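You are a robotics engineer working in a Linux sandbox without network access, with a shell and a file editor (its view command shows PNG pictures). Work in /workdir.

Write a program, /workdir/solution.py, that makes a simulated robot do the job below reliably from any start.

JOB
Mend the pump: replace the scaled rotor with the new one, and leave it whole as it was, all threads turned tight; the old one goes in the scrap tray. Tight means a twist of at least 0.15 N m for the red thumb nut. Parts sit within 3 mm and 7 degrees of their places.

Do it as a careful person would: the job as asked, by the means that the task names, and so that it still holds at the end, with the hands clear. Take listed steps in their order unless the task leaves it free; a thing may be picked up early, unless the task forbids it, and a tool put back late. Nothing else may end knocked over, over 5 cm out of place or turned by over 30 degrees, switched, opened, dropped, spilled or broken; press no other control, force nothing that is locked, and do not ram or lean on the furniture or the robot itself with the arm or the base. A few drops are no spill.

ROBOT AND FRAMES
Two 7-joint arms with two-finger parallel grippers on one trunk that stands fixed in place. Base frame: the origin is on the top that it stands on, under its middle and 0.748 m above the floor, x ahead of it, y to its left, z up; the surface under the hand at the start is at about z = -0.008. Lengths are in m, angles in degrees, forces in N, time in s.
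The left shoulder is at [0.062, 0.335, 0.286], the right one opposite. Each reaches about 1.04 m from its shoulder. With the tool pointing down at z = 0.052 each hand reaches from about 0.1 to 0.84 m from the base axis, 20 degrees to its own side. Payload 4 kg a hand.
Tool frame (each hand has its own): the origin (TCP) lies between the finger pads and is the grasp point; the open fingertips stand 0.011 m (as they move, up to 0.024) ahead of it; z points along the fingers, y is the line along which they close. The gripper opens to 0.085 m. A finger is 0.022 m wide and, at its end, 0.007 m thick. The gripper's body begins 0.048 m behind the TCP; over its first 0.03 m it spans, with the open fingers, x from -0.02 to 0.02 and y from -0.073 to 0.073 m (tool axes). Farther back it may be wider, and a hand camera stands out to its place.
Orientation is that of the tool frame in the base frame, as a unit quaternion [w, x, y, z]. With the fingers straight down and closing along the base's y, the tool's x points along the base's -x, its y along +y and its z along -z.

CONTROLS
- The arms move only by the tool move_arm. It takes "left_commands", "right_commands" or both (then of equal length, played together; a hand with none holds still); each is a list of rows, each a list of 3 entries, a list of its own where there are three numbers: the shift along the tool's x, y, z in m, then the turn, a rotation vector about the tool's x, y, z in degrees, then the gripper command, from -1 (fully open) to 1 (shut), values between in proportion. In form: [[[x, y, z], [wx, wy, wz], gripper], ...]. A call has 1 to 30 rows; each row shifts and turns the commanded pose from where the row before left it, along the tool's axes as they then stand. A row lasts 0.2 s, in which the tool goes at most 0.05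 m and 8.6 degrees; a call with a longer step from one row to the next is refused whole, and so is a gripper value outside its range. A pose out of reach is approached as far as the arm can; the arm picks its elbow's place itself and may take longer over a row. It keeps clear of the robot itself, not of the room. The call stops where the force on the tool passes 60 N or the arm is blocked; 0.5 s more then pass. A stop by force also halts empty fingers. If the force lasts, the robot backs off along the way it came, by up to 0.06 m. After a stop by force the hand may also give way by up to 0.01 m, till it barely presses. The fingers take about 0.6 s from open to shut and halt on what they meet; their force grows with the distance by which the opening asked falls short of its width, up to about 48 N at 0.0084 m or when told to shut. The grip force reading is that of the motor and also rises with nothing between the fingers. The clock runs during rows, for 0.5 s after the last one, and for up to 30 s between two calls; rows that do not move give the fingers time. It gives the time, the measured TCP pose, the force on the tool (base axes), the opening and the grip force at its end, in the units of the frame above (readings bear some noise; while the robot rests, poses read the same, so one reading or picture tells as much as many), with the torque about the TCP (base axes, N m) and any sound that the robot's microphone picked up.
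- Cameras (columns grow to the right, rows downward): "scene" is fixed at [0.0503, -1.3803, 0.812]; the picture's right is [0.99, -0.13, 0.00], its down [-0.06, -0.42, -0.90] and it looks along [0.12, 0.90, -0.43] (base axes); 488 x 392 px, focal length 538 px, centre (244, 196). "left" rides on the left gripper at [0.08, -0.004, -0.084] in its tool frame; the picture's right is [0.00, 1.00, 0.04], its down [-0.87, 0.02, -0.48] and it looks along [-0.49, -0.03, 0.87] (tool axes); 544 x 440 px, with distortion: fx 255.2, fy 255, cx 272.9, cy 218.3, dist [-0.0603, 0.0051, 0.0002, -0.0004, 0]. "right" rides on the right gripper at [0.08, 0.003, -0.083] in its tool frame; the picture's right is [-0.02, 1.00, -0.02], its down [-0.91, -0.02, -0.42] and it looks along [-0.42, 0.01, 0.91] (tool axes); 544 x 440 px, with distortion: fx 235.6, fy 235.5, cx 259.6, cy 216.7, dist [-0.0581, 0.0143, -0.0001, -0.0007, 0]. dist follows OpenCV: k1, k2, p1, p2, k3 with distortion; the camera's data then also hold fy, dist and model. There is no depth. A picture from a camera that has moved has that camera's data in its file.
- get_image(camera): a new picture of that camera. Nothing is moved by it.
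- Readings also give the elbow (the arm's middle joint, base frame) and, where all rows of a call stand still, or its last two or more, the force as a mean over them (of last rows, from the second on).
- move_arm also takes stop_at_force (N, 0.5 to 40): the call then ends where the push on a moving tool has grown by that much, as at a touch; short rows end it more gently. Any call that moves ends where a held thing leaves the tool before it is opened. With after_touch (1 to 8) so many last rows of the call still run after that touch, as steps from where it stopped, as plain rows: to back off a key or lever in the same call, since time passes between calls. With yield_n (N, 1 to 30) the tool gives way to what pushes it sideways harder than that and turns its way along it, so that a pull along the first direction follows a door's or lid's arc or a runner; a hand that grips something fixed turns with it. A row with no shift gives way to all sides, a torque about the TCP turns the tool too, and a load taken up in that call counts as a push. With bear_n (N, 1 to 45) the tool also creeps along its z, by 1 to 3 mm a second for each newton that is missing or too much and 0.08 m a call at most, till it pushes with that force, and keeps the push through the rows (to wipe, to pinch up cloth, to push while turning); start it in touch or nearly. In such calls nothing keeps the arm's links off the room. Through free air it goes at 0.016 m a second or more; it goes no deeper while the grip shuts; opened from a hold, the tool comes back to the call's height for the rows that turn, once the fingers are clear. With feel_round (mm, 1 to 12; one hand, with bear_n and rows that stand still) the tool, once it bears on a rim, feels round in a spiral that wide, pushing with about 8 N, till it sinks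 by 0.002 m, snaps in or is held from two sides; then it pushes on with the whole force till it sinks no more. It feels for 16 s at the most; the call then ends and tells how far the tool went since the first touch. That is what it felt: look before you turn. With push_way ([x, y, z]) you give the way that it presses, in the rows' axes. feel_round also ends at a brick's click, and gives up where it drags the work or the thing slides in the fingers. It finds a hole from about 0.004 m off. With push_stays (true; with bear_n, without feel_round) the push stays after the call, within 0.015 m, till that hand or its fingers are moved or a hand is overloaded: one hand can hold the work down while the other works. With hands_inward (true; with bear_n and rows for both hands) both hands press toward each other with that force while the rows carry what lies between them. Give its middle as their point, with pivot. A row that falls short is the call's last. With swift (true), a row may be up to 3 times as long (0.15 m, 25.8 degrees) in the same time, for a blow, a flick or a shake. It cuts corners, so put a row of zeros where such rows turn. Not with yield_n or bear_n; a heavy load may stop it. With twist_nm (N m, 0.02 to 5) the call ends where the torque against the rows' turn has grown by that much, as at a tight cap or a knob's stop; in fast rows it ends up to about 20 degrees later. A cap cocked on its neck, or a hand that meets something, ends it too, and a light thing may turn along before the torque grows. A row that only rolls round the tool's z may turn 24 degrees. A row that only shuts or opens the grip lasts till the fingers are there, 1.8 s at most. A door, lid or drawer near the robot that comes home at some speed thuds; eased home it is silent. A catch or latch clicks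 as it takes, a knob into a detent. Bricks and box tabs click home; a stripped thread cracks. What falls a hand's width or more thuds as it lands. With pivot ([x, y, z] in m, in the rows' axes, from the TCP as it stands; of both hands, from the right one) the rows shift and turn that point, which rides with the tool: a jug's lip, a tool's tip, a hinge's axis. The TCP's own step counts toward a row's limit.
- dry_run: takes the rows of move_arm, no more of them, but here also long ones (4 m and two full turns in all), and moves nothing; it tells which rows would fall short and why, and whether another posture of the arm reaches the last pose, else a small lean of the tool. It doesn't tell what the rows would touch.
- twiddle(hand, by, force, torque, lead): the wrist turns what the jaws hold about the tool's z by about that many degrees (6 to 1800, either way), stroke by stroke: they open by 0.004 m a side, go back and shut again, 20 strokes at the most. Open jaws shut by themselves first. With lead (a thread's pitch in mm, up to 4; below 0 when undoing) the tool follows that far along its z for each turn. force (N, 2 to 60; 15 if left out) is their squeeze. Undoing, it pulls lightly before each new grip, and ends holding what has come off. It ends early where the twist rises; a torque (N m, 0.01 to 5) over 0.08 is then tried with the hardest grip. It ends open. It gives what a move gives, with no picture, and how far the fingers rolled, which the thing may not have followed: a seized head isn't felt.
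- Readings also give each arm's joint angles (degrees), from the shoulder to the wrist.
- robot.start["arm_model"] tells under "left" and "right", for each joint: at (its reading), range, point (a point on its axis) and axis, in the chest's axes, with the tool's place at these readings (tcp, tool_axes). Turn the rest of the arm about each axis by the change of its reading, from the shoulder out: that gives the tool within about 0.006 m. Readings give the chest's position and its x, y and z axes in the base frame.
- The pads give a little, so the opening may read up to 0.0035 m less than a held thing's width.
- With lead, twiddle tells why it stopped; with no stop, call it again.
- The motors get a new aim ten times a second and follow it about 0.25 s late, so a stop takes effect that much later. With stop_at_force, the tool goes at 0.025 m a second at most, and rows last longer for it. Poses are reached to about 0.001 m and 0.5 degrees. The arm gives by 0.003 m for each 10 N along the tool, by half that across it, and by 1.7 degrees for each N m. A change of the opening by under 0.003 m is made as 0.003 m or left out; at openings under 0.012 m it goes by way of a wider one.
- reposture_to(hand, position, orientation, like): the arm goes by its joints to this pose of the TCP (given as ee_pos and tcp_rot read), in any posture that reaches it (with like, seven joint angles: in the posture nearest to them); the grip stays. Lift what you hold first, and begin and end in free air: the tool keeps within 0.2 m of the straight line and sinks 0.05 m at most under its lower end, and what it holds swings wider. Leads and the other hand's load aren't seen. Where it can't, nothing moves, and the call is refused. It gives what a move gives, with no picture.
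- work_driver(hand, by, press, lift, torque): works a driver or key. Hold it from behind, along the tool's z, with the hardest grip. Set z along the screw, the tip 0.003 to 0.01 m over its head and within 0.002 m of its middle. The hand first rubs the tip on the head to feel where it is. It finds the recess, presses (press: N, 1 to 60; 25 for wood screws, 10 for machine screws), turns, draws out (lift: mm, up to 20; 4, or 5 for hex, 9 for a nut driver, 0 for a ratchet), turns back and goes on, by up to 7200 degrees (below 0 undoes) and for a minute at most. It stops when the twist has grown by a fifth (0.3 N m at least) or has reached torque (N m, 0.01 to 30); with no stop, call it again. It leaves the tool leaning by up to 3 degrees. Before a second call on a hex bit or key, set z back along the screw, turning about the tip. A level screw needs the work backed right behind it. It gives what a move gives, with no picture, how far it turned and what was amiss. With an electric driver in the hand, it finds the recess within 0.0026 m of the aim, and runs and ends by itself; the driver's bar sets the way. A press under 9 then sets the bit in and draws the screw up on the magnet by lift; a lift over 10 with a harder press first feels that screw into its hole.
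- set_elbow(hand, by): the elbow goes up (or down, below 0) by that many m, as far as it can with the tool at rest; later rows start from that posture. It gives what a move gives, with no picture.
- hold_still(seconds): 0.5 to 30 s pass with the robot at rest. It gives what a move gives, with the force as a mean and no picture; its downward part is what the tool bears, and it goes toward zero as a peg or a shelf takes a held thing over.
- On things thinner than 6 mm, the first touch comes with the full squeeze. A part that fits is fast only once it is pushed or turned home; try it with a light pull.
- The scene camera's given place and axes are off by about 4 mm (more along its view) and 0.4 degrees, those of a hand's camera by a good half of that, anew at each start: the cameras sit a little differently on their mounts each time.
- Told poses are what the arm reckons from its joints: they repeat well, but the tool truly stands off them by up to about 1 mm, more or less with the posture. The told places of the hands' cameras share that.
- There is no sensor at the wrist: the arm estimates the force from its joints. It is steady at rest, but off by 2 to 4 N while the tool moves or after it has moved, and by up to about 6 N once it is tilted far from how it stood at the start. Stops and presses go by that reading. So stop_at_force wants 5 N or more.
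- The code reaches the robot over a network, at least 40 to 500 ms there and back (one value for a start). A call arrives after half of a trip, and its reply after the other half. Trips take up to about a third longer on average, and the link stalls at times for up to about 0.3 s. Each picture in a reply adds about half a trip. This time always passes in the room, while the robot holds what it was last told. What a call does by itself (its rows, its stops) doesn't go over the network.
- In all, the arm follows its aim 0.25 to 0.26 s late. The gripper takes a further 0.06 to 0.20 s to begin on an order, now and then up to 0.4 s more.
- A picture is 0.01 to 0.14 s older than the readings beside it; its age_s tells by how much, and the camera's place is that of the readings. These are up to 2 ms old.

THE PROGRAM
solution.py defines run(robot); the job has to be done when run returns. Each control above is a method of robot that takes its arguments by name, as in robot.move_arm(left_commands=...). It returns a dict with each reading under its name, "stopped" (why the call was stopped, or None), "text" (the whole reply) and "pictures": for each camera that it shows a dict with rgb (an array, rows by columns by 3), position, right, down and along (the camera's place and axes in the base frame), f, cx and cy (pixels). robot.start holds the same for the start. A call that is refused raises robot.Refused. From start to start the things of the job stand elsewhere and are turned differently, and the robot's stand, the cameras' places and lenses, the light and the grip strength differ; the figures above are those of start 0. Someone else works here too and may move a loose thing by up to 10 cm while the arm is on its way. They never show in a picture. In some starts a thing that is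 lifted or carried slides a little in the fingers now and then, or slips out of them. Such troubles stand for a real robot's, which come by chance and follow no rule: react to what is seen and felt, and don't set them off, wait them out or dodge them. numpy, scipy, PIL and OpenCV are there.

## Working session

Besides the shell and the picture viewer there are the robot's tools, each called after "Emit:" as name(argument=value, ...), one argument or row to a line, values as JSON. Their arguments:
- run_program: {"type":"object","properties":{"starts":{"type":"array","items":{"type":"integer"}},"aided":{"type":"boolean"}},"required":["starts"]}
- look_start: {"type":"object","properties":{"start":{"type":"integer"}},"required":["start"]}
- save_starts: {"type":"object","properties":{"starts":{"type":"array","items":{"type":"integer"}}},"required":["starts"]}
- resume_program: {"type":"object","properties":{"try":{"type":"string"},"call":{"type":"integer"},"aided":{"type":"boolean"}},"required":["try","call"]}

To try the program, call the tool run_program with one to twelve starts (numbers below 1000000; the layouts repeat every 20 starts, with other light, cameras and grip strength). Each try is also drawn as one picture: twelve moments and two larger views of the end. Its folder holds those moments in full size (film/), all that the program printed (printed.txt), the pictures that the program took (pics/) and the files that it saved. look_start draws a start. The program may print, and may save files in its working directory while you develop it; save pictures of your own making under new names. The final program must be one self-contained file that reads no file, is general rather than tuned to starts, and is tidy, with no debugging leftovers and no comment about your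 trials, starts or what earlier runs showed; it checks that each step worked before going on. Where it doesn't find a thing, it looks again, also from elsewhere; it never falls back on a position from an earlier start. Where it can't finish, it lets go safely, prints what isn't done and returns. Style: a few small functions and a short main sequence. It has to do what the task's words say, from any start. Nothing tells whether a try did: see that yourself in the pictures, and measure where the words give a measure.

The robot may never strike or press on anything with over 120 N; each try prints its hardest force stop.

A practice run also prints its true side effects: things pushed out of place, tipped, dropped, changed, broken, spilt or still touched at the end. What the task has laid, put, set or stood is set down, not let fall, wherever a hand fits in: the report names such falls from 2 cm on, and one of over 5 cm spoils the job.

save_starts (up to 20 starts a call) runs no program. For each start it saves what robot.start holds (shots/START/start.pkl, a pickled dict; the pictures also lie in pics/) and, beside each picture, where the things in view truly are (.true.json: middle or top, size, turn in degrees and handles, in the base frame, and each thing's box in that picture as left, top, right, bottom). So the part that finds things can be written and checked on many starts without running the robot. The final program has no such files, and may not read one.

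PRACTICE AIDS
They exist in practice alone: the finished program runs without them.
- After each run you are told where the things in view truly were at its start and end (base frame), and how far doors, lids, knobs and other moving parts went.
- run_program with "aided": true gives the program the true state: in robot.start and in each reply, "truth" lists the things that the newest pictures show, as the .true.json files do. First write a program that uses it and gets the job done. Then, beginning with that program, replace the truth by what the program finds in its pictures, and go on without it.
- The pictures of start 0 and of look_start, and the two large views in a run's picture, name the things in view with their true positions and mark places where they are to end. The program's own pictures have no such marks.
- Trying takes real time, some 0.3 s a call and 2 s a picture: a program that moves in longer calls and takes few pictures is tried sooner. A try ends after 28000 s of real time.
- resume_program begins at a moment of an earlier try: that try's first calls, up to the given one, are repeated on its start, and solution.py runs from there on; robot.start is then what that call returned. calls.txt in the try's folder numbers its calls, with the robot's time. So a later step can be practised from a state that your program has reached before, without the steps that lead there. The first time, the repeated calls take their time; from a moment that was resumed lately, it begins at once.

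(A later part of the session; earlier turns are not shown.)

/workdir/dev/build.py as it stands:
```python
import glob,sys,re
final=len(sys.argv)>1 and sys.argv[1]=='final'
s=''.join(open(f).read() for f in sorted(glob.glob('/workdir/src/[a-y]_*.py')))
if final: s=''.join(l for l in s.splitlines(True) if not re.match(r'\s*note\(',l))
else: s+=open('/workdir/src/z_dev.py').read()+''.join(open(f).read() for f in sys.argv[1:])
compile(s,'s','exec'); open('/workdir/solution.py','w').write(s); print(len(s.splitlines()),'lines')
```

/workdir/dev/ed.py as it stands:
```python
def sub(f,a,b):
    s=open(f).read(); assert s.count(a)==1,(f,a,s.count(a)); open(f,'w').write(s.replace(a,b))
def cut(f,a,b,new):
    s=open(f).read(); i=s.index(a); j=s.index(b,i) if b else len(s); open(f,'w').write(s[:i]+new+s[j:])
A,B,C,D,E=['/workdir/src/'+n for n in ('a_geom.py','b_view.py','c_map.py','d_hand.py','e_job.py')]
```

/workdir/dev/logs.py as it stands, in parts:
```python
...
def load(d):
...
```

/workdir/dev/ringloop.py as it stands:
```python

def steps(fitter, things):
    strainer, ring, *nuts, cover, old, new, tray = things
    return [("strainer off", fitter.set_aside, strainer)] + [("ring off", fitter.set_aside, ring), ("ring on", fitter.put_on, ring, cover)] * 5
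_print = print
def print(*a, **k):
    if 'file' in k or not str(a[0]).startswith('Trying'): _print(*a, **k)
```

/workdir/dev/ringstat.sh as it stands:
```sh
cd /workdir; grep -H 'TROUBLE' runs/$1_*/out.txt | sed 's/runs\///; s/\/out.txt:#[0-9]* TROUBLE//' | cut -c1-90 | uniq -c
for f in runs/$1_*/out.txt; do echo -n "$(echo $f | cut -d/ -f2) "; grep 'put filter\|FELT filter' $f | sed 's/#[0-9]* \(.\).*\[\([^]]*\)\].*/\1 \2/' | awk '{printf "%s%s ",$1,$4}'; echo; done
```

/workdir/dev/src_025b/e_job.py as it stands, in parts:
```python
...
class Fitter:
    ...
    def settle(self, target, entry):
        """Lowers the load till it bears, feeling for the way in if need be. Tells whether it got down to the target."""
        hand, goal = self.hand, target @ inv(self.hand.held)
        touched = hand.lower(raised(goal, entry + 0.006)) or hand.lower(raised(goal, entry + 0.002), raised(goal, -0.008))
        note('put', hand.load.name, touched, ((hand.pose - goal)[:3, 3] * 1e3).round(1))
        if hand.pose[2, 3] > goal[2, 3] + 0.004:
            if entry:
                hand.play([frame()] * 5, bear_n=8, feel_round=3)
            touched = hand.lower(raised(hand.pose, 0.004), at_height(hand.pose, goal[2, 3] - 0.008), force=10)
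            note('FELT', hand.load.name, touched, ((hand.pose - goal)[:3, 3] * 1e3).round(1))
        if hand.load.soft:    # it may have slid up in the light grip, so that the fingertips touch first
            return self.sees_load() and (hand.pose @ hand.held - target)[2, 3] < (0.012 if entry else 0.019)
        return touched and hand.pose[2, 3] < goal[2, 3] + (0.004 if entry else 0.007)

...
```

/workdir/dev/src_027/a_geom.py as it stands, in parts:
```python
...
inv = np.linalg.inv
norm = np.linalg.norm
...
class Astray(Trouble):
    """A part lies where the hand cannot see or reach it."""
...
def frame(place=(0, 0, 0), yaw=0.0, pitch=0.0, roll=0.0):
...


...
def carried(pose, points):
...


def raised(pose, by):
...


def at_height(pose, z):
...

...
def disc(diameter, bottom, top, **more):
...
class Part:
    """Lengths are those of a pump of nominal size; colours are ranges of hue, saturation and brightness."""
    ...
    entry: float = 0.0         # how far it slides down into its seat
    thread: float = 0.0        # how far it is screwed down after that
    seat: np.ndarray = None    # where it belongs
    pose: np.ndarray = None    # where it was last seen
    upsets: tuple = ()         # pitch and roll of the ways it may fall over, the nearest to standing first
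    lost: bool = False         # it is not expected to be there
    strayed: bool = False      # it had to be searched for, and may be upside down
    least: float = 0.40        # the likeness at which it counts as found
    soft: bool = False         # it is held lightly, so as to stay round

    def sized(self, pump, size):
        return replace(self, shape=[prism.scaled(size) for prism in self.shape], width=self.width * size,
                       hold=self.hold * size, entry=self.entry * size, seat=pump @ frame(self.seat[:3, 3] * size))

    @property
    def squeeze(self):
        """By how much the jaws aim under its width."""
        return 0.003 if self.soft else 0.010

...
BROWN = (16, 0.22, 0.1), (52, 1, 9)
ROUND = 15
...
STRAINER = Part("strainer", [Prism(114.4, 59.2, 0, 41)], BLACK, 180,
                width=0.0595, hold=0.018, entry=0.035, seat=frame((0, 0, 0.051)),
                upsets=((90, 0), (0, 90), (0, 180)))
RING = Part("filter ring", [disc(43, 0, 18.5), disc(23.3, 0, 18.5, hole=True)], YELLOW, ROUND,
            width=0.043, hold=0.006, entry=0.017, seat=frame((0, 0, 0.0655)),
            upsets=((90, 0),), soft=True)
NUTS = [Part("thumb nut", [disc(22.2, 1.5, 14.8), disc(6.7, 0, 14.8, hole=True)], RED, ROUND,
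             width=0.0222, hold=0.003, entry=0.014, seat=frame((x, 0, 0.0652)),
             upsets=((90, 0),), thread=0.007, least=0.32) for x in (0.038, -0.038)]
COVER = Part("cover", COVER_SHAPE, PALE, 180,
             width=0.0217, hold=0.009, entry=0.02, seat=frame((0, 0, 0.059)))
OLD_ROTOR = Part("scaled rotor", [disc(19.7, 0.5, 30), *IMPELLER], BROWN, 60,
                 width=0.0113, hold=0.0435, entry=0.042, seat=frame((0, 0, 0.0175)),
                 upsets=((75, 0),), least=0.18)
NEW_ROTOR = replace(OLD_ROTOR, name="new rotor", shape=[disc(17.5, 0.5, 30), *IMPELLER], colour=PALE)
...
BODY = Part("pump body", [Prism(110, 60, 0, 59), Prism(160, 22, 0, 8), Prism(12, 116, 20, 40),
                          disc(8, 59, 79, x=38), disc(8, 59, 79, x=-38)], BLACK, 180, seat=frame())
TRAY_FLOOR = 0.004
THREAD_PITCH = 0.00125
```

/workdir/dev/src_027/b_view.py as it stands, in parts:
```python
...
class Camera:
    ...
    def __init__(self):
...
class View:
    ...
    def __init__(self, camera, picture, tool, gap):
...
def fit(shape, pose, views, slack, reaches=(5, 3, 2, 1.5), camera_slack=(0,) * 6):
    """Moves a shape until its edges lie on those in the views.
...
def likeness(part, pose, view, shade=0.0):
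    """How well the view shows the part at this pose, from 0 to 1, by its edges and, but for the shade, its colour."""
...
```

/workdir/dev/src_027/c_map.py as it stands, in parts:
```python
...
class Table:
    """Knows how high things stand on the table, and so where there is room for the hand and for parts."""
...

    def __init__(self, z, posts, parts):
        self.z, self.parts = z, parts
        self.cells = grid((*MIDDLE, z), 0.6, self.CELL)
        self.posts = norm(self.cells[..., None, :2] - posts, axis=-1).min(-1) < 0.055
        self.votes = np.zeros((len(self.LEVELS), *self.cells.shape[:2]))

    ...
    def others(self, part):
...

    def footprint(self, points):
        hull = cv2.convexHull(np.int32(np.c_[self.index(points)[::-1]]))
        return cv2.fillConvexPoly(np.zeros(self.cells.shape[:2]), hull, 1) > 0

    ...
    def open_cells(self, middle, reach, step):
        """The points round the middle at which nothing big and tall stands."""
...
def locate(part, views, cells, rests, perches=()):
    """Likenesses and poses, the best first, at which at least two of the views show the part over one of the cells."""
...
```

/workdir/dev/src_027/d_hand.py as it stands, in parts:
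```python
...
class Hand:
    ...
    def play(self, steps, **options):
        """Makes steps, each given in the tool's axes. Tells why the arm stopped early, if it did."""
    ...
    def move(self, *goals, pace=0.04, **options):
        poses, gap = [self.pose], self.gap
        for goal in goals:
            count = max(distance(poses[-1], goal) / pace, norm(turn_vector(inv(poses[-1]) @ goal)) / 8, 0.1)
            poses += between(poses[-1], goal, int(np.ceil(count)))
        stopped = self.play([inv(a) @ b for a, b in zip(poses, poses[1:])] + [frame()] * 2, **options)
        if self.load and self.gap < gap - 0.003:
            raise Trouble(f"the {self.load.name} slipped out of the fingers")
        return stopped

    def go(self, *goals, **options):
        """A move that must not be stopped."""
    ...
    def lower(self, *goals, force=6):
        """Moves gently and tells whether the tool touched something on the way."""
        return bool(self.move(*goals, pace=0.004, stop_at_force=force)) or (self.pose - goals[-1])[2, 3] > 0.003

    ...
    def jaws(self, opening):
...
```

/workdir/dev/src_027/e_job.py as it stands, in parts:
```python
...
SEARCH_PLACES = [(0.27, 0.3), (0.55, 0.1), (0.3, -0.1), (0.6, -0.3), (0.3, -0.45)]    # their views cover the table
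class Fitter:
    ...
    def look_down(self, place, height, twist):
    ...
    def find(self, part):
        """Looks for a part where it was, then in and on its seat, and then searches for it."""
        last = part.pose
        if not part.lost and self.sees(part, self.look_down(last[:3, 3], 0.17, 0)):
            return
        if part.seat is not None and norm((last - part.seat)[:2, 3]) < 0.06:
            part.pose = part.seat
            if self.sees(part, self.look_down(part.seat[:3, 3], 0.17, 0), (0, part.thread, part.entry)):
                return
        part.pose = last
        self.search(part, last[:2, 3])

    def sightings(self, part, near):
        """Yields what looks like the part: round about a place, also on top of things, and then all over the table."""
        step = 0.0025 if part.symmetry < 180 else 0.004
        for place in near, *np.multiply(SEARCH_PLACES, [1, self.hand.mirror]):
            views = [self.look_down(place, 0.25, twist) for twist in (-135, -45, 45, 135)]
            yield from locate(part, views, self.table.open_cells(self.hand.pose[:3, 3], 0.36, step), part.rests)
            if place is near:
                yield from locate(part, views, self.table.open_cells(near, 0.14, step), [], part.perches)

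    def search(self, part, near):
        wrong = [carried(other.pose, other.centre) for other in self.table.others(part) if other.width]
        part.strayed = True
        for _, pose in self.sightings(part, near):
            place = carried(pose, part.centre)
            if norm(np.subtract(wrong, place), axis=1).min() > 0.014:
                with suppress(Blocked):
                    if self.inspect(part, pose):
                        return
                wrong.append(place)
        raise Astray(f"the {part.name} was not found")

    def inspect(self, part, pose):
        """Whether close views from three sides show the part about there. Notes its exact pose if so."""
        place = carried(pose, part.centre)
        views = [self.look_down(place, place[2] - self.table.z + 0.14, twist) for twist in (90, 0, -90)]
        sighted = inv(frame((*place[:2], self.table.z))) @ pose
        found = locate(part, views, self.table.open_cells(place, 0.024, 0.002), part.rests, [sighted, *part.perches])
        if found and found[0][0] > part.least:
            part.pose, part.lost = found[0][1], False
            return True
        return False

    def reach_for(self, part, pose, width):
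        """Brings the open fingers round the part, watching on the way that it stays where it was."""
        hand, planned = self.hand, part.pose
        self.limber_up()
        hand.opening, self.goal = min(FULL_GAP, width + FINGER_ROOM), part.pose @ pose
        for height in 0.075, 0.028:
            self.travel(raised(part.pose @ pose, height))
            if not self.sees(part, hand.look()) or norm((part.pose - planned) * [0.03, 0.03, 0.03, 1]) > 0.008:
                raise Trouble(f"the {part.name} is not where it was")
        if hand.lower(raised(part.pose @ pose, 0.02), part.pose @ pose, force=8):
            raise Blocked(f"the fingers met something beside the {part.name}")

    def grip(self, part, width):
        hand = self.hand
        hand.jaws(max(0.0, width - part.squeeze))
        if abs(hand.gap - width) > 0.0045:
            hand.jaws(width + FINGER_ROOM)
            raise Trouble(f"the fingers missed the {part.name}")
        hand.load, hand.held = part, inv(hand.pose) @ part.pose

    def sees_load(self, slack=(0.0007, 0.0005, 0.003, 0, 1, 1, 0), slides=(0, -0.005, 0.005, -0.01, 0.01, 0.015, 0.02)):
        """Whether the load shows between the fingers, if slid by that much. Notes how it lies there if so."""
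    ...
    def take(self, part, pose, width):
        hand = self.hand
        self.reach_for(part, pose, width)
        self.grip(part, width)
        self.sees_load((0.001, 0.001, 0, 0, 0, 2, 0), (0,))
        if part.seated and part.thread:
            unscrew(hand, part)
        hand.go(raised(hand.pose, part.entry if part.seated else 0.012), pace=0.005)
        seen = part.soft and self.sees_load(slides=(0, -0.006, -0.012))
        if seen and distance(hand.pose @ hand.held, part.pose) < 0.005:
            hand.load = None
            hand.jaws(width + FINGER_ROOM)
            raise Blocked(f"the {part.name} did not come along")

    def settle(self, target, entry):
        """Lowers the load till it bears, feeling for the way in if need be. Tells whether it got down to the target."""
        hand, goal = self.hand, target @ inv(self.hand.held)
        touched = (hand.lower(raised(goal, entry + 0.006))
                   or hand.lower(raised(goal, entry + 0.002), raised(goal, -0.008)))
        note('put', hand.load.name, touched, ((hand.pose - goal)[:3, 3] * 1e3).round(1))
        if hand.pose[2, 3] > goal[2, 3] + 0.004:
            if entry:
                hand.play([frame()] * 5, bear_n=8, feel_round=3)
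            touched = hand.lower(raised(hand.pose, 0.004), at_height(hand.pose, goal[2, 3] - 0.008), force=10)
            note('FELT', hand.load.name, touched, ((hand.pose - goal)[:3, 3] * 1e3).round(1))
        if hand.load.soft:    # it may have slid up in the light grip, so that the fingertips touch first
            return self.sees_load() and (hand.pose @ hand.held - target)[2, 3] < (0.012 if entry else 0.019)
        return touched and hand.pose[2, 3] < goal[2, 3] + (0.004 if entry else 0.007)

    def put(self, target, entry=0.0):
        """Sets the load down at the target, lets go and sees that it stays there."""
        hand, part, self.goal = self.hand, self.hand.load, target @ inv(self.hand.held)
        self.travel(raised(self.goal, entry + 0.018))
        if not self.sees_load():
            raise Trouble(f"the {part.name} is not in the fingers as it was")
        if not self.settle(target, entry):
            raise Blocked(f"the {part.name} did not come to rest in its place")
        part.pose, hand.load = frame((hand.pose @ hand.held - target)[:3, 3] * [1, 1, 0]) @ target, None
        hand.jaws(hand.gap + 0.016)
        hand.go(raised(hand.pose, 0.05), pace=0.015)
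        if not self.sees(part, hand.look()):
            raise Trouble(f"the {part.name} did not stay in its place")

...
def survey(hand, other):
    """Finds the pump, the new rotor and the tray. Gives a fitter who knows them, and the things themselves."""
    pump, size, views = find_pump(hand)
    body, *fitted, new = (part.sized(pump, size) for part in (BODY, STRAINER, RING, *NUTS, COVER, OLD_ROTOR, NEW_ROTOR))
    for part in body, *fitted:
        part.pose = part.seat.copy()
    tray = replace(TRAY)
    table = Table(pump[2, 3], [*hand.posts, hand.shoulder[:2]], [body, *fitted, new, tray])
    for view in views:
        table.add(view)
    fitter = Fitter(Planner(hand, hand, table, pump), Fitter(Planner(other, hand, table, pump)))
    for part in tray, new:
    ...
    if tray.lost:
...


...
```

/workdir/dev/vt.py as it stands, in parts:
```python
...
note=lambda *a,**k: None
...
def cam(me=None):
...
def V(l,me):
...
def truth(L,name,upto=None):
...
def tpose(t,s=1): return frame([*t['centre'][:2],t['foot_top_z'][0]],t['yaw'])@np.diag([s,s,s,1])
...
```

View /workdir/pics/a.png

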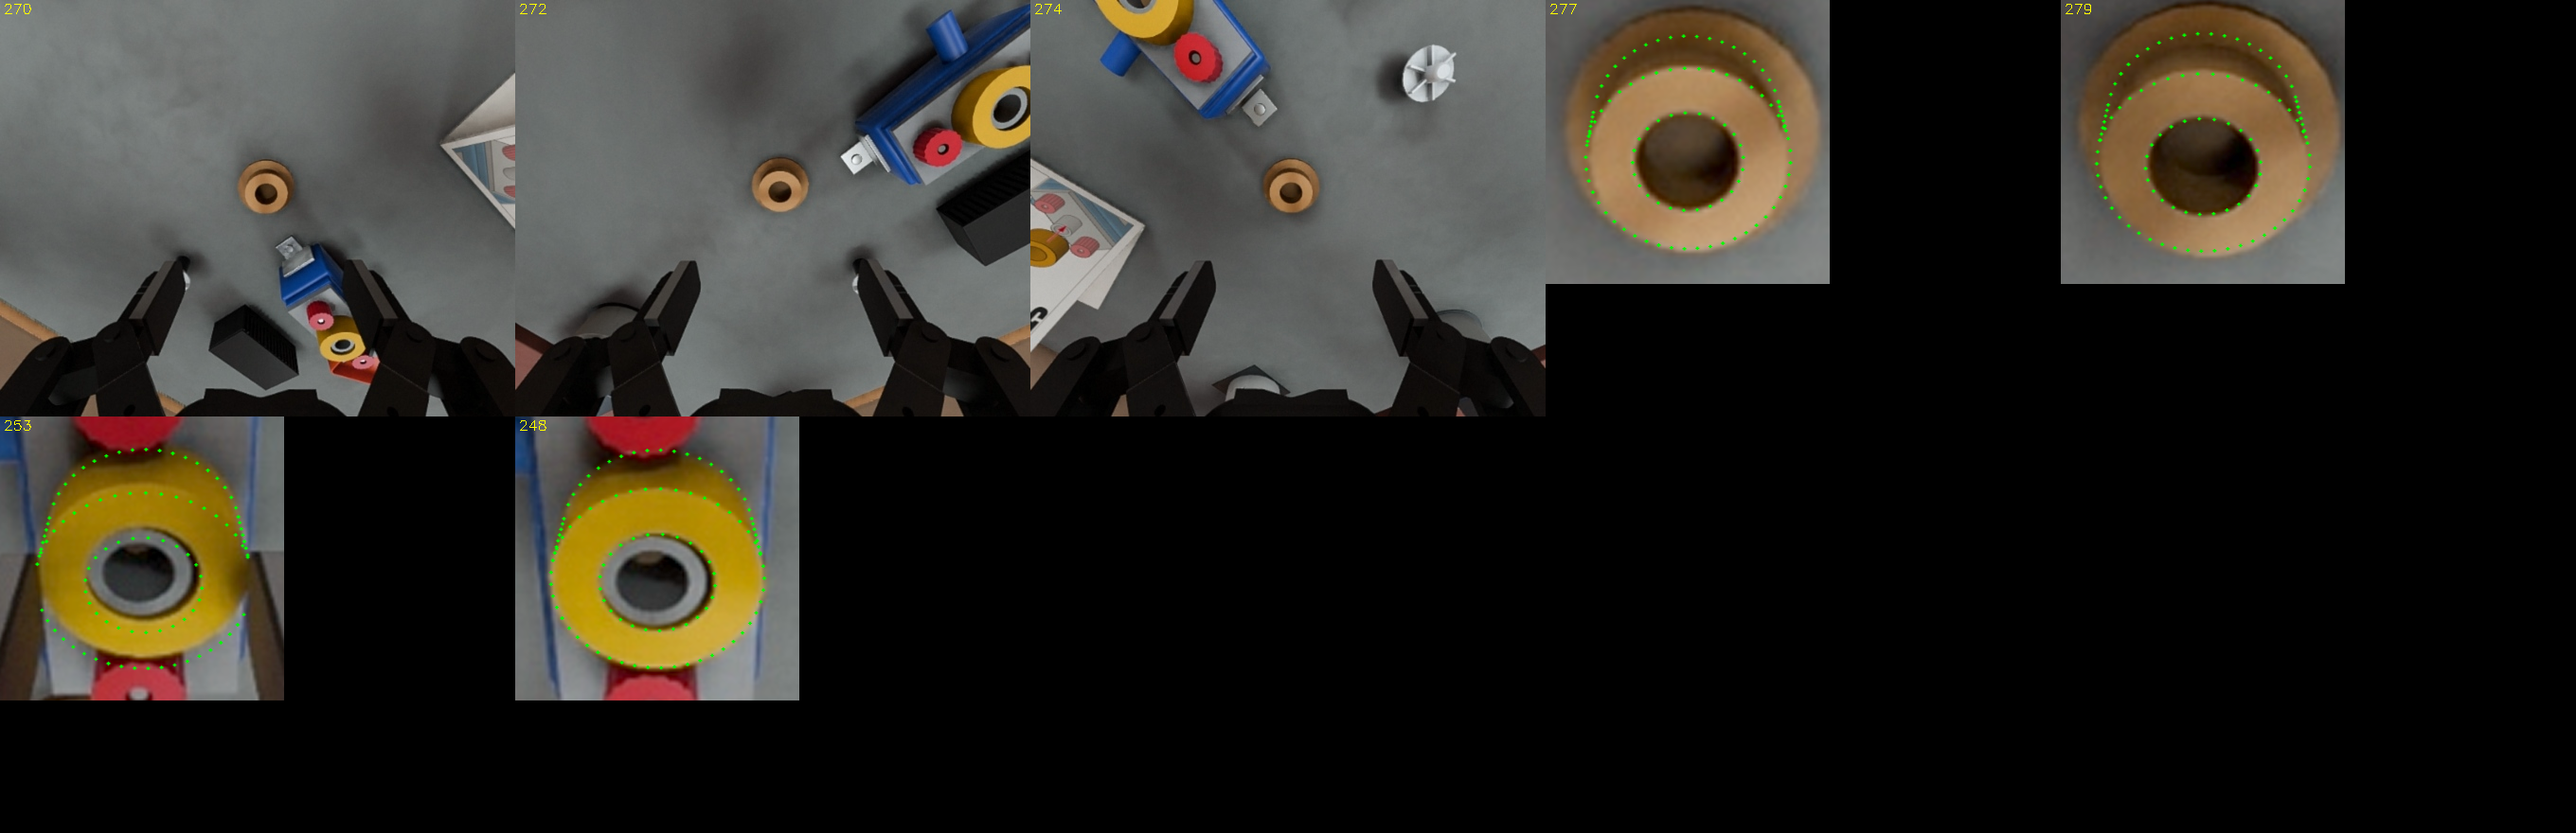

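```bash
cd /workdir/dev && export OMP_NUM_THREADS=1 && cat > t24.py <<'EOF'
from vt import *
for d in sorted(glob.glob('/workdir/runs/027_*/log.pkl')):
    L=pickle.load(open(d,'rb'))
    g=lambda n:([t['size'] for l in L for t in l['truth'] if t['name']==n and 'size' in t]+[0])[0]
    print(d[14:25],g('rotor stand'),g('pump strainer'),g('black stand'))
L=load('028_start56'); me=cam(L[-1]['error']); [V(l,me) for l in L[:10]]
vs=[V(l,me) for l in L if l['tag'] in (270,272,274,277,279)]
t=truth(L,'rotor stand'); print(t); P=tpose(t)
p=np.array([60,5,43,23,22.])
def sc(p):
    S=Part('s',[disc(p[0],0,p[1]),disc(p[2],p[1],p[3]),disc(p[4],0,p[3],hole=True)],BROWN,ROUND)
    q=fit(S.shape,P,vs,(.002,.002,0,0,0,0,0)); return np.mean([likeness(S,q,v,1) for v in vs])
for it in range(3):
    for k in range(5):
        c=[p+np.eye(5)[k]*d for d in np.arange(-4,4.1,1)/(1+it)]; c=[x for x in c if x[1]>0.5]; s=[sc(x) for x in c]; p=c[int(np.argmax(s))]
    print(p,max(s))
EOF
python t24.py
```

```text
027_start2/ [0.055, 0.055, 0.02] [0.109, 0.056, 0.039] [0.055, 0.055, 0.02]
027_start34 [0.053, 0.053, 0.02] [0.105, 0.055, 0.038] [0.053, 0.053, 0.02]
027_start54 [0.053, 0.053, 0.02] [0.105, 0.055, 0.038] [0.053, 0.053, 0.02]
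027_start60 [0.058, 0.058, 0.022] [0.115, 0.06, 0.041] [0.058, 0.058, 0.022]
027_start61 [0.055, 0.055, 0.021] [0.11, 0.057, 0.039] [0.055, 0.055, 0.021]
027_start62 [0.055, 0.055, 0.02] [0.109, 0.056, 0.039] [0.055, 0.055, 0.02]
027_start63 [0.057, 0.057, 0.021] [0.113, 0.059, 0.041] [0.057, 0.057, 0.021]
027_start65 [0.06, 0.06, 0.023] [0.121, 0.062, 0.043] [0.06, 0.06, 0.023]
027_start66 [0.055, 0.055, 0.021] [0.11, 0.057, 0.039] [0.055, 0.055, 0.021]
027_start77 [0.054, 0.054, 0.02] [0.108, 0.056, 0.038] [0.054, 0.054, 0.02]
027_start82 [0.055, 0.055, 0.02] [0.109, 0.056, 0.039] [0.055, 0.055, 0.02]
027_start84 [0.052, 0.052, 0.02] [0.105, 0.054, 0.037] 0
{'name': 'rotor stand', 'centre': [0.331, 0.045, 0.01], 'size': [0.06, 0.06, 0.022], 'yaw': -31.0, 'tilt': 0, 'foot_top_z': [-0.001, 0.022]}
[60.  5. 43. 22. 23.] 0.7035502879803619
[59.5  5.5 43.  22.  23. ] 0.7129704716481042
[59.5  5.5 43.  22.  23. ] 0.7129704716481042
```

```bash
cd /workdir && PYTHONPATH=dev python - <<'EOF'
from ed import *
sub(A,"    soft: bool = False         # it is held lightly, so as to stay round","    soft: bool = False         # it gives in the grip, so the opening does not tell whether it is held")
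sub(A,"return 0.003 if self.soft else 0.010","return 0.006 if self.soft else 0.010")
sub(A,'''TRAY_FLOOR = 0.004''','''STAND = Part("rotor stand", [disc(57, 0, 5.2), disc(41, 5.2, 21.2), disc(22, 0, 21.2, hole=True)], BROWN, ROUND,
             seat=frame(), least=0.5)
TRAY_FLOOR = 0.004''')
sub(C,'''    def __init__(self, z, posts, parts):
        self.z, self.parts = z, parts
''','''    def __init__(self, z, posts, parts, stand):
        self.z, self.parts, self.stand = z, parts, stand
''')
sub(C,'''    def footprint(self, points):''','''    def shows_stand(self, place, views, rival):
        """Whether the views show a rotor stand at the place, which is much like the ring, better than a rival."""
        slack = 0.004, 0.004, 0, 0, 0, 0, 0
        pose = fit(self.stand.shape, frame((*place[:2], self.z)), views, slack, (8, 5, 3, 2, 1.5))
        note('stand', rival, np.median([likeness(self.stand, pose, view, 1) for view in views]))
        return np.median([likeness(self.stand, pose, view, 1) for view in views]) > max(rival, self.stand.least)

    def footprint(self, points):''')
sub(D,"        if self.load and self.gap < gap - 0.003:","        if self.load and not self.load.soft and self.gap < gap - 0.003:")
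sub(E,"        if part.seat is not None and norm((last - part.seat)[:2, 3]) < 0.06:","        if part.soft or (part.seat is not None and norm((last - part.seat)[:2, 3]) < 0.06):")
cut(E,'    def sightings(self, part, near):','    def reach_for(','''    def sightings(self, part, near):
        """Yields what looks like the part: near a place and the pump, also on top of things, and then anywhere."""
        step = 0.0025 if part.symmetry < 180 else 0.004
        places = [near, self.planner.pump[:2, 3], *np.multiply(SEARCH_PLACES, [1, self.hand.mirror])]
        for number, place in enumerate(places):
            views = [self.look_down(place, 0.25, twist) for twist in (-135, -45, 45, 135)]
            yield from locate(part, views, self.table.open_cells(self.hand.pose[:3, 3], 0.36, step), part.rests)
            if number < 2:
                yield from locate(part, views, self.table.open_cells(place, 0.14, step), [], part.perches)

    def search(self, part, near):
        wrong = [carried(other.pose, other.centre) for other in self.table.others(part) if other.width >= part.width > 0]
        part.strayed = True
        for _, pose in self.sightings(part, near):
            place = carried(pose, part.centre)
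            if all(norm(place - other) > 0.014 for other in wrong):
                with suppress(Blocked):
                    if self.inspect(part, pose):
                        return
                wrong.append(place)
        raise Astray(f"the {part.name} was not found")

    def inspect(self, part, pose):
        """Whether close views from three sides show the part about there. Notes its exact pose if so."""
        place = carried(pose, part.centre)
        views = [self.look_down(place, place[2] - self.table.z + 0.14, twist) for twist in (90, 0, -90)]
        sighted = inv(frame((*place[:2], self.table.z))) @ pose
        found = locate(part, views, self.table.open_cells(place, 0.024, 0.002), part.rests, [sighted, *part.perches])
        score, pose = next(iter(found), (0, pose))
        if score < part.least or self.table.shows_stand(carried(pose, part.centre), views, score):
            return False
        part.pose, part.lost = pose, False
        return True

''')
sub(E,"        if abs(hand.gap - width) > 0.0045:","        if not (-0.0045 - part.soft * part.squeeze < hand.gap - width < 0.0045):")
sub(E,'''        hand.go(raised(hand.pose, part.entry if part.seated else 0.012), pace=0.005)
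        seen = part.soft and self.sees_load(slides=(0, -0.006, -0.012))
''','''        lift = part.entry if part.seated else 0.012
        hand.go(raised(hand.pose, lift), pace=0.005)
        seen = part.soft and self.sees_load(slides=(0, -lift / 2, -lift))
''')
sub(E,'''        touched = (hand.lower(raised(goal, entry + 0.006))
                   or hand.lower(raised(goal, entry + 0.002), raised(goal, -0.008)))
''','''        touched = hand.lower(raised(goal, entry + 0.006))
        if hand.load.soft and entry:    # the grip is eased, so that it gets round again
            hand.lower(raised(goal, entry + 0.001))
            hand.jaws(hand.load.width - 0.0028)
        touched = touched or hand.lower(raised(goal, entry + 0.002), raised(goal, -0.008))
''')
sub(E,'''    body, *fitted, new = (part.sized(pump, size) for part in (BODY, STRAINER, RING, *NUTS, COVER, OLD_ROTOR, NEW_ROTOR))''','''    body, *fitted, new = (part.sized(pump, size) for part in (BODY, STRAINER, RING, *NUTS, COVER, OLD_ROTOR, NEW_ROTOR))''')
sub(E,"[body, *fitted, new, tray])","[body, *fitted, new, tray], STAND.sized(pump, size))")
EOF
cd dev; export OMP_NUM_THREADS=1; cat > t25.py <<'EOF'
from vt import *
import vt,re
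vt.note=lambda *a,**k: print(round(a[1],2),round(a[2],2),end=' | ') if a[0]=='stand' else None
for d in sorted(glob.glob('/workdir/runs/02[5-8]_*/out.txt')):
    rows=[(int(m[1]),m[2],float(m[3]),np.array(eval(m[4]))) for l in open(d) if (m:=re.match(r'#(\d+) locate ([a-z ]+) \[\(([\d.]+), array\((\[[^]]*\])',l)) and int(m[1])>35]
    if not rows: continue
    L=pickle.load(open(d.replace('out.txt','log.pkl'),'rb')); size=[f for l in L for f in l.get('fits',[]) if 'strainer' in f[1]]
    if not size: continue
    size=size[0][3][0][0]/114.4; z=[f for l in L for f in l.get('fits',[]) if 'strainer' in f[1]][0][2][2,3]-.051*size
    T=Table(z,[(0,0)],[],STAND.sized(frame(),size))
    for n,name,sc,p in rows:
        ls=[l for l in L if l['tag']<=n][-3:]
        if ls[-1]['p'][2]>0.215 or sc<.18: continue
        me=cam(ls[0]['error']); vs=[V(dict(l,pic=dict(l['pic'],rgb=cv2.imdecode(l['pic']['rgb'],1))),me) for l in ls]
        print(name.split()[0][:3],end=' '); T.shows_stand(p,vs,sc)
EOF
python t25.py; cd ..; python dev/build.py dev/ringloop.py
```

```text
str 0.52 -0.06 | thu 0.43 0.01 | new 0.44 -0.06 | fil 0.82 0.49 | cov 0.74 0.14 | thu 0.66 0.08 | str 0.6 0.01 | str 0.6 -0.14 | str 0.48 -0.02 | sca 0.3 -0.03 | cov 0.7 0.13 | str 0.7 -0.18 | fil 0.82 0.44 | cov 0.62 0.13 | new 0.45 -0.05 | str 0.79 0.01 | fil 0.63 0.13 | sca 0.35 -0.01 | new 0.42 -0.02 | str 0.54 -0.01 | fil 0.8 0.42 | cov 0.74 0.18 | new 0.39 -0.05 | str 0.62 0.01 | new 0.36 0.04 | fil 0.79 0.48 | str 0.76 -0.14 | cov 0.74 0.09 | cov 0.22 0.02 | str 0.72 -0.17 | str 0.63 0.0 | sca 0.37 0.15 | fil 0.82 0.46 | str 0.62 0.01 | fil 0.64 0.4 | cov 0.75 0.16 | str 0.62 -0.01 | scr 0.5 0.01 | sca 0.31 0.04 | thu 0.58 0.03 | thu 0.46 0.03 | thu 0.41 0.01 | thu 0.43 -0.01 | thu 0.44 -0.0 | thu 0.43 -0.0 | thu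 0.39 -0.03 | thu 0.42 -0.02 | new 0.4 -0.05 | str 0.63 -0.01 | new 0.29 0.06 | str 0.6 -0.03 | fil 0.81 0.44 | fil 0.83 0.35 | fil 0.81 0.36 | fil 0.45 0.74 | new 0.29 0.06 | fil 0.84 0.4 | fil 0.47 0.74 | 1358 lines
```

```bash
cd /workdir && PYTHONPATH=dev python - <<'EOF'
from ed import *
sub(E,'''        wrong = [carried(other.pose, other.centre) for other in self.table.others(part) if other.width >= part.width > 0]
''','''        """Inspects one sighting after another, but for those of other parts. Seated ones may lie inside this one."""
        wrong = [carried(other.pose, other.centre) for other in self.table.others(part)
                 if other.width > (part.width / 1.5 if other.seated else 0)]
''')
EOF
python dev/build.py dev/ringloop.py
```

```text
1360 lines
```

Emit:
run_program(
  starts=[62,16,84,65,56,11,7,13],
  aided=true,
)

```text
start 62: the program ran to its end; ended at 454 s after 290 calls; force stops 0; side effects: none; picture: runs/029_start62/film.png
truly, at the start (base frame, m): new rotor middle [0.277, 0.37, 0.019], turned 5.0 degrees; pump strainer middle [0.329, 0.065, 0.063], turned -93.0 degrees; scrap tray top [0.326, -0.281, -0.002], turned -96.0 degrees; pump leaflet middle [0.571, -0.055, 0.119], turned -104.0 degrees; rotor stand middle [0.286, 0.289, 0.005], turned -160.0 degrees; scrap tray middle [0.326, -0.281, 0.006], turned -96.0 degrees; black stand middle [0.481, -0.412, 0.005], turned -152.0 degrees
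truly, at the end (base frame, m): new rotor middle [0.277, 0.37, 0.019], turned 5.0 degrees; pump cover middle [0.329, 0.065, 0.062], turned -93.0 degrees; filter ring middle [0.327, 0.065, 0.065], turned -84.0 degrees; pump strainer middle [0.224, 0.14, 0.014], turned -138.0 degrees; scrap tray top [0.326, -0.281, -0.002], turned -96.0 degrees

start 16: the program ran to its end; ended at 416 s after 269 calls; force stops 0; side effects: none; picture: runs/029_start16/film.png
truly, at the start (base frame, m): new rotor middle [0.351, -0.1, 0.027], turned -142.0 degrees; pump cover middle [0.487, 0.028, 0.073], turned 4.0 degrees; pump strainer middle [0.487, 0.028, 0.074], turned 4.0 degrees; scrap tray top [0.653, 0.025, 0.003], turned 31.0 degrees; pump leaflet middle [0.559, 0.347, 0.122], turned 16.0 degrees; rotor stand middle [0.331, 0.045, 0.01], turned -31.0 degrees
truly, at the end (base frame, m): new rotor middle [0.351, -0.1, 0.027], turned -142.0 degrees; pump cover middle [0.486, 0.027, 0.073], turned 4.0 degrees; filter ring middle [0.487, 0.027, 0.077], turned -19.0 degrees; red thumb nut middle [0.447, 0.025, 0.076], turned -147.0 degrees; red thumb nut middle [0.526, 0.031, 0.076], turned -7.0 degrees; pump strainer middle [0.487, -0.122, 0.021], turned 4.0 degrees; scrap tray top [0.653, 0.025, 0.003], turned 31.0 degrees

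start 84: the program ran to its end; ended at 451 s after 280 calls; force stops 0; side effects: none; picture: runs/029_start84/film.png
truly, at the start (base frame, m): new rotor middle [0.149, 0.258, 0.018], turned 117.0 degrees; pump strainer middle [0.305, 0.108, 0.06], turned -86.0 degrees; scrap tray top [0.294, -0.214, -0.002], turned -129.0 degrees; scrap tray middle [0.294, -0.214, 0.006], turned -129.0 degrees; pump leaflet middle [0.634, -0.027, 0.12], turned -70.0 degrees; rotor stand middle [0.197, 0.311, 0.004], turned -139.0 degrees
truly, at the end (base frame, m): new rotor middle [0.149, 0.258, 0.018], turned 117.0 degrees; pump cover middle [0.305, 0.108, 0.059], turned -86.0 degrees; filter ring middle [0.306, 0.107, 0.063], turned -76.0 degrees; red thumb nut middle [0.307, 0.073, 0.061], turned -86.0 degrees; pump strainer middle [0.38, -0.027, 0.013], turned -131.0 degrees; scrap tray top [0.294, -0.214, -0.002], turned -129.0 degrees

start 65: the program ran to its end; ended at 582 s after 303 calls; force stops 0; side effects: none; picture: runs/029_start65/film.png
truly, at the start (base frame, m): new rotor middle [0.174, 0.18, 0.026], turned 92.0 degrees; pump strainer middle [0.25, 0.065, 0.074], turned -90.0 degrees; scrap tray top [0.118, -0.16, 0.002], turned -97.0 degrees; pump leaflet middle [0.483, -0.007, 0.14], turned -87.0 degrees
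truly, at the end (base frame, m): new rotor middle [0.174, 0.18, 0.026], turned 92.0 degrees; pump cover middle [0.251, 0.065, 0.073], turned -90.0 degrees; filter ring middle [0.251, 0.064, 0.077], turned 31.0 degrees; red thumb nut middle [0.25, 0.105, 0.076], turned -13.0 degrees; red thumb nut middle [0.25, 0.026, 0.077], turned -136.0 degrees; pump strainer middle [0.28, 0.245, 0.02], turned -135.0 degrees; scrap tray top [0.118, -0.16, 0.002], turned -97.0 degrees

start 56: the program ran to its end; ended at 450 s after 273 calls; force stops 0; side effects: none; picture: runs/029_start56/film.png
truly, at the start (base frame, m): new rotor middle [0.351, -0.1, 0.027], turned -142.0 degrees; pump strainer middle [0.487, 0.028, 0.074], turned 4.0 degrees; scrap tray top [0.653, 0.025, 0.003], turned 31.0 degrees; rotor stand middle [0.331, 0.045, 0.01], turned -31.0 degrees; pump leaflet middle [0.559, 0.347, 0.122], turned 16.0 degrees; scrap tray middle [0.653, 0.025, 0.011], turned 31.0 degrees
truly, at the end (base frame, m): new rotor middle [0.351, -0.1, 0.027], turned -142.0 degrees; pump cover middle [0.486, 0.027, 0.073], turned 4.0 degrees; filter ring middle [0.486, 0.028, 0.077], turned -4.0 degrees; red thumb nut middle [0.447, 0.025, 0.076], turned -137.0 degrees; red thumb nut middle [0.526, 0.031, 0.076], turned -15.0 degrees; pump strainer middle [0.517, -0.107, 0.021], turned 4.0 degrees; scrap tray top [0.653, 0.025, 0.003], turned 31.0 degrees

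start 11: the program ran to its end; ended at 550 s after 308 calls; force stops 0; side effects: none; picture: runs/029_start11/film.png
truly, at the start (base frame, m): 
truly, at the end (base frame, m): new rotor middle [0.111, 0.149, 0.019], turned 12.0 degrees; pump cover middle [0.204, 0.035, 0.06], turned -89.0 degrees; filter ring middle [0.204, 0.036, 0.063], turned 28.0 degrees; red thumb nut middle [0.203, 0.07, 0.062], turned -89.0 degrees; red thumb nut middle [0.205, 0.001, 0.062], turned -89.0 degrees; pump strainer middle [0.293, 0.17, 0.014], turned -89.0 degrees; scrap tray top [0.197, -0.183, -0.001], turned -77.0 degrees

start 7: the program ran to its end; ended at 397 s after 268 calls; force stops 0; side effects: none; picture: runs/029_start7/film.png
truly, at the start (base frame, m): new rotor middle [0.2, 0.254, 0.025], turned -171.0 degrees; pump strainer middle [0.304, 0.086, 0.073], turned -95.0 degrees; scrap tray top [0.21, -0.265, 0.002], turned -119.0 degrees; pump leaflet middle [0.554, 0.085, 0.13], turned -80.0 degrees; rotor stand middle [0.31, 0.259, 0.009], turned -172.0 degrees; scrap tray middle [0.21, -0.265, 0.01], turned -119.0 degrees
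truly, at the end (base frame, m): new rotor middle [0.2, 0.254, 0.025], turned -171.0 degrees; pump cover middle [0.304, 0.086, 0.072], turned -95.0 degrees; filter ring middle [0.304, 0.087, 0.076], turned -73.0 degrees; red thumb nut middle [0.307, 0.126, 0.074], turned 49.0 degrees; red thumb nut middle [0.3, 0.047, 0.074], turned -95.0 degrees; pump strainer middle [0.334, -0.093, 0.019], turned -140.0 degrees; scrap tray top [0.21, -0.265, 0.002], turned -119.0 degrees

start 13: the program ran to its end; ended at 395 s after 278 calls; force stops 0; side effects: none; picture: runs/029_start13/film.png
truly, at the start (base frame, m): new rotor middle [0.374, 0.192, 0.023], turned -175.0 degrees; pump strainer middle [0.298, 0.125, 0.067], turned -89.0 degrees; scrap tray top [0.264, -0.166, 0.002], turned -126.0 degrees; scrap tray middle [0.264, -0.166, 0.01], turned -126.0 degrees; pump leaflet middle [0.646, 0.179, 0.122], turned -104.0 degrees; black stand middle [0.571, -0.284, 0.008], turned -134.0 degrees; rotor stand middle [0.257, 0.351, 0.008], turned 19.0 degrees
truly, at the end (base frame, m): new rotor middle [0.374, 0.192, 0.023], turned -175.0 degrees; pump cover middle [0.298, 0.125, 0.065], turned -89.0 degrees; filter ring middle [0.297, 0.124, 0.069], turned -81.0 degrees; red thumb nut middle [0.297, 0.161, 0.067], turned -89.0 degrees; pump strainer middle [0.388, 0.005, 0.017], turned -133.0 degrees; scrap tray top [0.264, -0.166, 0.002], turned -126.0 degrees
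```

```bash
cd /workdir; bash dev/ringstat.sh 029
```

```text
      1 029_start11 the filter ring is not where it was 
      1 029_start11 the filter ring did not stay in its place 
      1 029_start16 the filter ring did not come to rest in its place 
      1 029_start65 the filter ring is not where it was 
      1 029_start65 the filter ring did not come to rest in its place 
029_start11 p0.1 p9.1 F-5.8 p0.3 p9.9 F7.5 p0.6 p11.3 F7.9 p0.4 p-6.6 p0.4 p9.5 F8.9 
029_start13 p0.3 p10.8 F-5.9 p0.5 p10.2 F-6.3 p0.6 p11.4 F8.5 p0.7 p10.3 F-5.8 p0.4 p-6.3 
029_start16 p0.5 p11.4 F8. p0.7 p-7.5 p0.6 p-8.3 p0.1 p-8.3 p0.6 p-7.3 
029_start56 p1. p9.2 F8.1 p0.8 p9.4 F8.9 p0.4 p10.4 F10.1 p0.4 p10.1 F-7.6 p0.3 p-6.7 
029_start62 p0.2 p9.5 F-6.9 p-0. p-6.5 p0.2 p-6.1 p-0.2 p-6. p-0.2 p9.3 F-6.2 
029_start65 p0.2 p17.8 F7. p0.9 p13.5 F7.8 p0.4 p10.1 F6.2 p0.7 p12.4 F8. p0.6 p10.5 F9.2 
029_start7 p0.4 p11.1 F8.2 p0.9 p10.5 F7.6 p0.7 p-7.4 p-0.5 p-6.8 p0.5 p-8.2 
029_start84 p-0.5 p9.4 F7.1 p-0.3 p8.7 F-6.1 p-0.2 p9.6 F8.1 p-5. p9.2 F7.1 p-0.5 p8.3 F-7.6 
```

```bash
cd /workdir && S='s/ q \[[^]]*\]//; s/array//g; s/stop_at_force/saf/; s/stopped in row//; s/(right hand)//; s/  */ /g'; n=$(grep -n 'FELT' runs/029_start56/out.txt | head -1 | cut -d: -f1); sed -n "$((n-15)),$((n+4))p" runs/029_start56/out.txt | sed "$S" | cut -c1-165; for s in 11 16 65; do echo; n=$(grep -n 'TROUBLE.*did not' runs/029_start$s/out.txt | head -1 | cut -d: -f1); sed -n "$((n-10)),$((n+9))p" runs/029_start$s/out.txt | grep '^#\|!!' | sed "$S" | cut -c1-165; done
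```

```text
 .73 131.2 11 saf=8 [ 0.4115 -0.1824 0.0269] lag [-0.6 -0.7 -0.1] f [0.3 1.3 0.5] tz 0.17 gap 0.064
 .74 132.4 1 [ 0.4116 -0.1824 0.0273] lag [-0.5 -0.7 0.3] f [0.3 1.3 1.2] tz 0.17 gap 0.0395
#75 hold filter ring 0.38 [-0. -0.4 -0. ] 0.0 ERR [-1. -0.2 -0.4] yaw 2 tilt 0
 .76 134.2 5 [ 0.4112 -0.1815 0.0384] lag [-0.9 0.2 -0.6] f [ 0.1 0.9 -0.2] tz 0.24 gap 0.0395
#77 hold filter ring 0.42 [-0.1 0.1 -0.4] 0.1 ERR [-1.3 -0.5 0.1] yaw 2 tilt 0
 .78 136.4 7 [ 0.4119 -0.1815 0.1279] lag [-0.5 0.4 0.3] f [ 0.4 1.8 -0.6] tz 0.0 gap 0.0395
 .79 138.8 9 [0.4864 0.0272 0.1303] lag [-1.6 0.7 -0.8] f [-0.7 -0.1 -0.2] tz -0.04 gap 0.0395
#80 hold filter ring 0.37 [-0.1 -0.2 0.5] 0.3 ERR [-0.4 -0.8 -0.6] yaw 1 tilt 0
 .81 140.8 5 saf=6 [0.4871 0.0269 0.1203] lag [-1.4 0.4 -0.5] f [-0.2 1.2 0.8] tz 0.16 gap 0.0395
 .82 142.1 4 saf=6 [0.4867 0.027 0.1146] lag [-1.5 0.2 -0.9] f [ 0.3 1.2 -0.2] tz 0.13 gap 0.0395
 .83 143.4 1 [0.4867 0.027 0.1147] lag [-1.5 0.2 -0.8] f [ 0.3 1.2 -0.1] tz 0.13 gap 0.0424
 .84 145.3 10 saf=6 [0.4872 0.0277 0.1053] lag [0. 0. 0.] f [0.2 0.4 0.1] tz -0.07 gap 0.0424 !! 6 : the force on the tool changed by as much as was asked; the comma
#84 put filter ring True [0.4 0.5 9.2] 
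 .85 162.5 5 bear_n=8 feel_round=3 [0.4861 0.0294 0.1026] lag [0. 0. 0.] f [ 1.2 -0.4 9.7] tz 0.0 gap 0.0429 !! the right tool went since the first touch: [-0.0016, 
 .86 164.1 9 saf=10 [0.4859 0.0286 0.1042] lag [0. 0. 0.] f [-0.2 0. 4. ] tz 0.18 gap 0.0424 !! 5 : the force on the tool changed by as much as was asked; the comman
#86 FELT filter ring True [-0.9 1.4 8.1] 
#87 hold filter ring 0.57 [0.5 0.6 8.6] 1.7 ERR [-0.9 -1. -0.3] yaw -7 tilt 0
 .88 165.4 1 [0.484 0.0293 0.1034] lag [-1.9 0.7 -0.8] f [-0.2 0.7 2.3] tz 0.14 gap 0.0585
 .89 167.2 6 [0.4841 0.0286 0.153 ] lag [-2.2 0.3 -1.2] f [-0.9 0.3 0.6] tz -0.01 gap 0.0585
#90 sees filter ring 0.76 [0.5 0.4 0. ] ERR [-0.6 -0.5 0.2] yaw -7 tilt 0

 .294 513.2 10 saf=6 [0.2042 0.0352 0.0934] lag [0. 0. 0.] f [-0.1 -0.7 0.1] tz -0.03 gap 0.0372 !! 5 : the force on the tool changed by as much as was asked; the co
#294 put filter ring True [ 0.2 -0.1 9.5] 
 .295 530.5 5 bear_n=8 feel_round=3 [0.2074 0.0378 0.0942] lag [0. 0. 0.] f [-2.1 1.3 6. ] tz -0.06 gap 0.0353 !! the right tool went since the first touch: [0.0035,
 .296 532.3 10 saf=10 [0.2091 0.0368 0.0928] lag [0. 0. 0.] f [2. 0.5 3. ] tz 0.15 gap 0.0347 !! 5 : the force on the tool changed by as much as was asked; the comma
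#296 FELT filter ring True [5.1 1.5 8.9] 
#297 hold filter ring 0.22 [ 0. -0.5 6.2] 0.5 ERR [3.3 1.2 3.2] yaw 4 tilt 0
#300 sees filter ring 0.23 [0.2 1. 0. ] ERR [4.5 1.3 0.4] yaw 3 tilt 0
#300 TROUBLE the filter ring did not stay in its place 
#304 sees filter ring 0.74 [-4.4 -1.2 0. ] ERR [-0.2 -0.9 0.4] yaw 3 tilt 0
#308 DONE 
#308 END clock 549.3 cpu 43 pics 104 

#80 hold filter ring 0.29 [-0.1 0.2 -0.2] 0.2 ERR [ 0.5 -0.7 -0. ] yaw -4 tilt 0
 .84 156.4 10 saf=6 [0.4869 0.0296 0.1079] lag [0. 0. 0.] f [-0.2 0.7 -0.1] tz -0.04 gap 0.0425 !! 5 : the force on the tool changed by as much as was asked; the com
#84 put filter ring True [ 0.6 0.2 11.4] 
 .85 173.7 5 bear_n=8 feel_round=3 [0.4804 0.0308 0.1031] lag [0. 0. 0.] f [1.1 0. 9.5] tz 0.03 gap 0.0428 !! the right tool went since the first touch: [-0.0066, 0.
 .86 175.4 9 saf=10 [0.4797 0.0311 0.1045] lag [0. 0. 0.] f [1. 0.3 4.2] tz -0.05 gap 0.0428 !! 5 : the force on the tool changed by as much as was asked; the comman
#86 FELT filter ring True [-6.6 1.7 8. ] 
#87 hold filter ring 0.1 [ 0. -0. 10.8] 1.8 ERR [-3.1 2.4 -1.3] yaw -3 tilt 0
#87 TROUBLE the filter ring did not come to rest in its place 
#89 hold filter ring -0.03 [-0.1 0.1 8.7] 1.3 ERR [-3.5 1.1 42.5] yaw -3 tilt 0
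#92 sees filter ring 0.72 [-1.7 -1.1 0. ] ERR [1. 0.2 0.4] yaw -1 tilt 0
#92 plan filter ring [(0.3, 0, 45, 0)] 
#94 sees filter ring 0.72 [-0.3 -0.1 0. ] ERR [0.7 0.1 0.4] yaw -1 tilt 0

#287 hold filter ring 0.4 [-0.1 -0.1 -0.3] 0.1 ERR [-0.7 -1.3 -0.6] yaw -2 tilt 0
 .291 547.2 10 saf=6 [0.2512 0.0661 0.1062] lag [0. 0. 0.] f [1.8 0.1 1.9] tz 0.0 gap 0.0429 !! 6 : the force on the tool changed by as much as was asked; the comman
#291 put filter ring True [-0.3 0.2 10.5] 
 .292 564.5 5 bear_n=8 feel_round=3 [0.2554 0.0634 0.1077] lag [0. 0. 0.] f [-2.7 2.2 8.1] tz -0.01 gap 0.0433 !! the right tool went since the first touch: [0.0042,
 .293 566.4 10 saf=10 [0.2578 0.061 0.1049] lag [0. 0. 0.] f [ 0.1 -0.5 3.7] tz 0.06 gap 0.0429 !! 5 : the force on the tool changed by as much as was asked; the com
#293 FELT filter ring True [ 6.3 -4.9 9.2] 
#294 hold filter ring 0.07 [ 0.1 -0.3 0.4] 0.3 ERR [ 5.8 -3.4 9.7] yaw 0 tilt 2
#294 TROUBLE the filter ring did not come to rest in its place 
#296 hold filter ring -0.02 [ 0.2 -0.3 1.3] 0.1 ERR [ 5.4 -4.2 49.5] yaw -1 tilt 0
#299 sees filter ring 0.8 [ 0.3 -2.4 0. ] ERR [ 0.2 -1. -0.1] yaw -0 tilt 0
#303 DONE 
```

```bash
cd /workdir && PYTHONPATH=dev python - <<'EOF'
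from ed import *
cut(E,'    def settle(self, target, entry):','    def put(self, target','''    def settle(self, target, entry):
        """Lowers the load till it bears, feeling for the way in if need be. Tells whether it got down to the target."""
        hand, goal = self.hand, target @ inv(self.hand.held)
        touched = (hand.lower(raised(goal, entry + 0.006))
                   or hand.lower(raised(goal, entry + 0.002), raised(goal, -0.008)))
        note('put', hand.load.name, touched, ((hand.pose - goal)[:3, 3] * 1e3).round(1))
        if hand.pose[2, 3] > goal[2, 3] + 0.004:
            if entry:
                hand.play([frame()] * 5, bear_n=8, feel_round=3)
            touched = hand.lower(raised(hand.pose, 0.004), at_height(hand.pose, goal[2, 3] - 0.008), force=10)
            note('FELT', hand.load.name, touched, ((hand.pose - goal)[:3, 3] * 1e3).round(1))
        return touched and hand.pose[2, 3] < goal[2, 3] + (0.004 if entry else 0.007)

    def settle_soft(self, target, entry):
        """The same for a soft load, by sight, as it slides in the fingers. It enters a seat only in an eased grip."""
        hand, goal = self.hand, target @ inv(self.hand.held)
        hand.lower(raised(goal, entry + 0.006))
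        if entry:
            hand.lower(raised(goal, entry))
            hand.jaws(hand.load.width - 0.0028)
        touched = hand.lower(raised(goal, -0.004))
        note('put', hand.load.name, touched, ((hand.pose - goal)[:3, 3] * 1e3).round(1))
        return self.sees_load() and (hand.pose @ hand.held - target)[2, 3] < (0.012 if entry else 0.019)

''')
sub(E,"        if not self.settle(target, entry):","        if not (self.settle_soft if part.soft else self.settle)(target, entry):")
sub(E,"        touched = hand.lower(raised(goal, -0.004))\n        note('put', hand.load.name, touched,","        hand.lower(raised(goal, -0.004))\n        note('put', hand.load.name, '-',")
EOF
python dev/build.py dev/ringloop.py
```

```text
1366 lines
```

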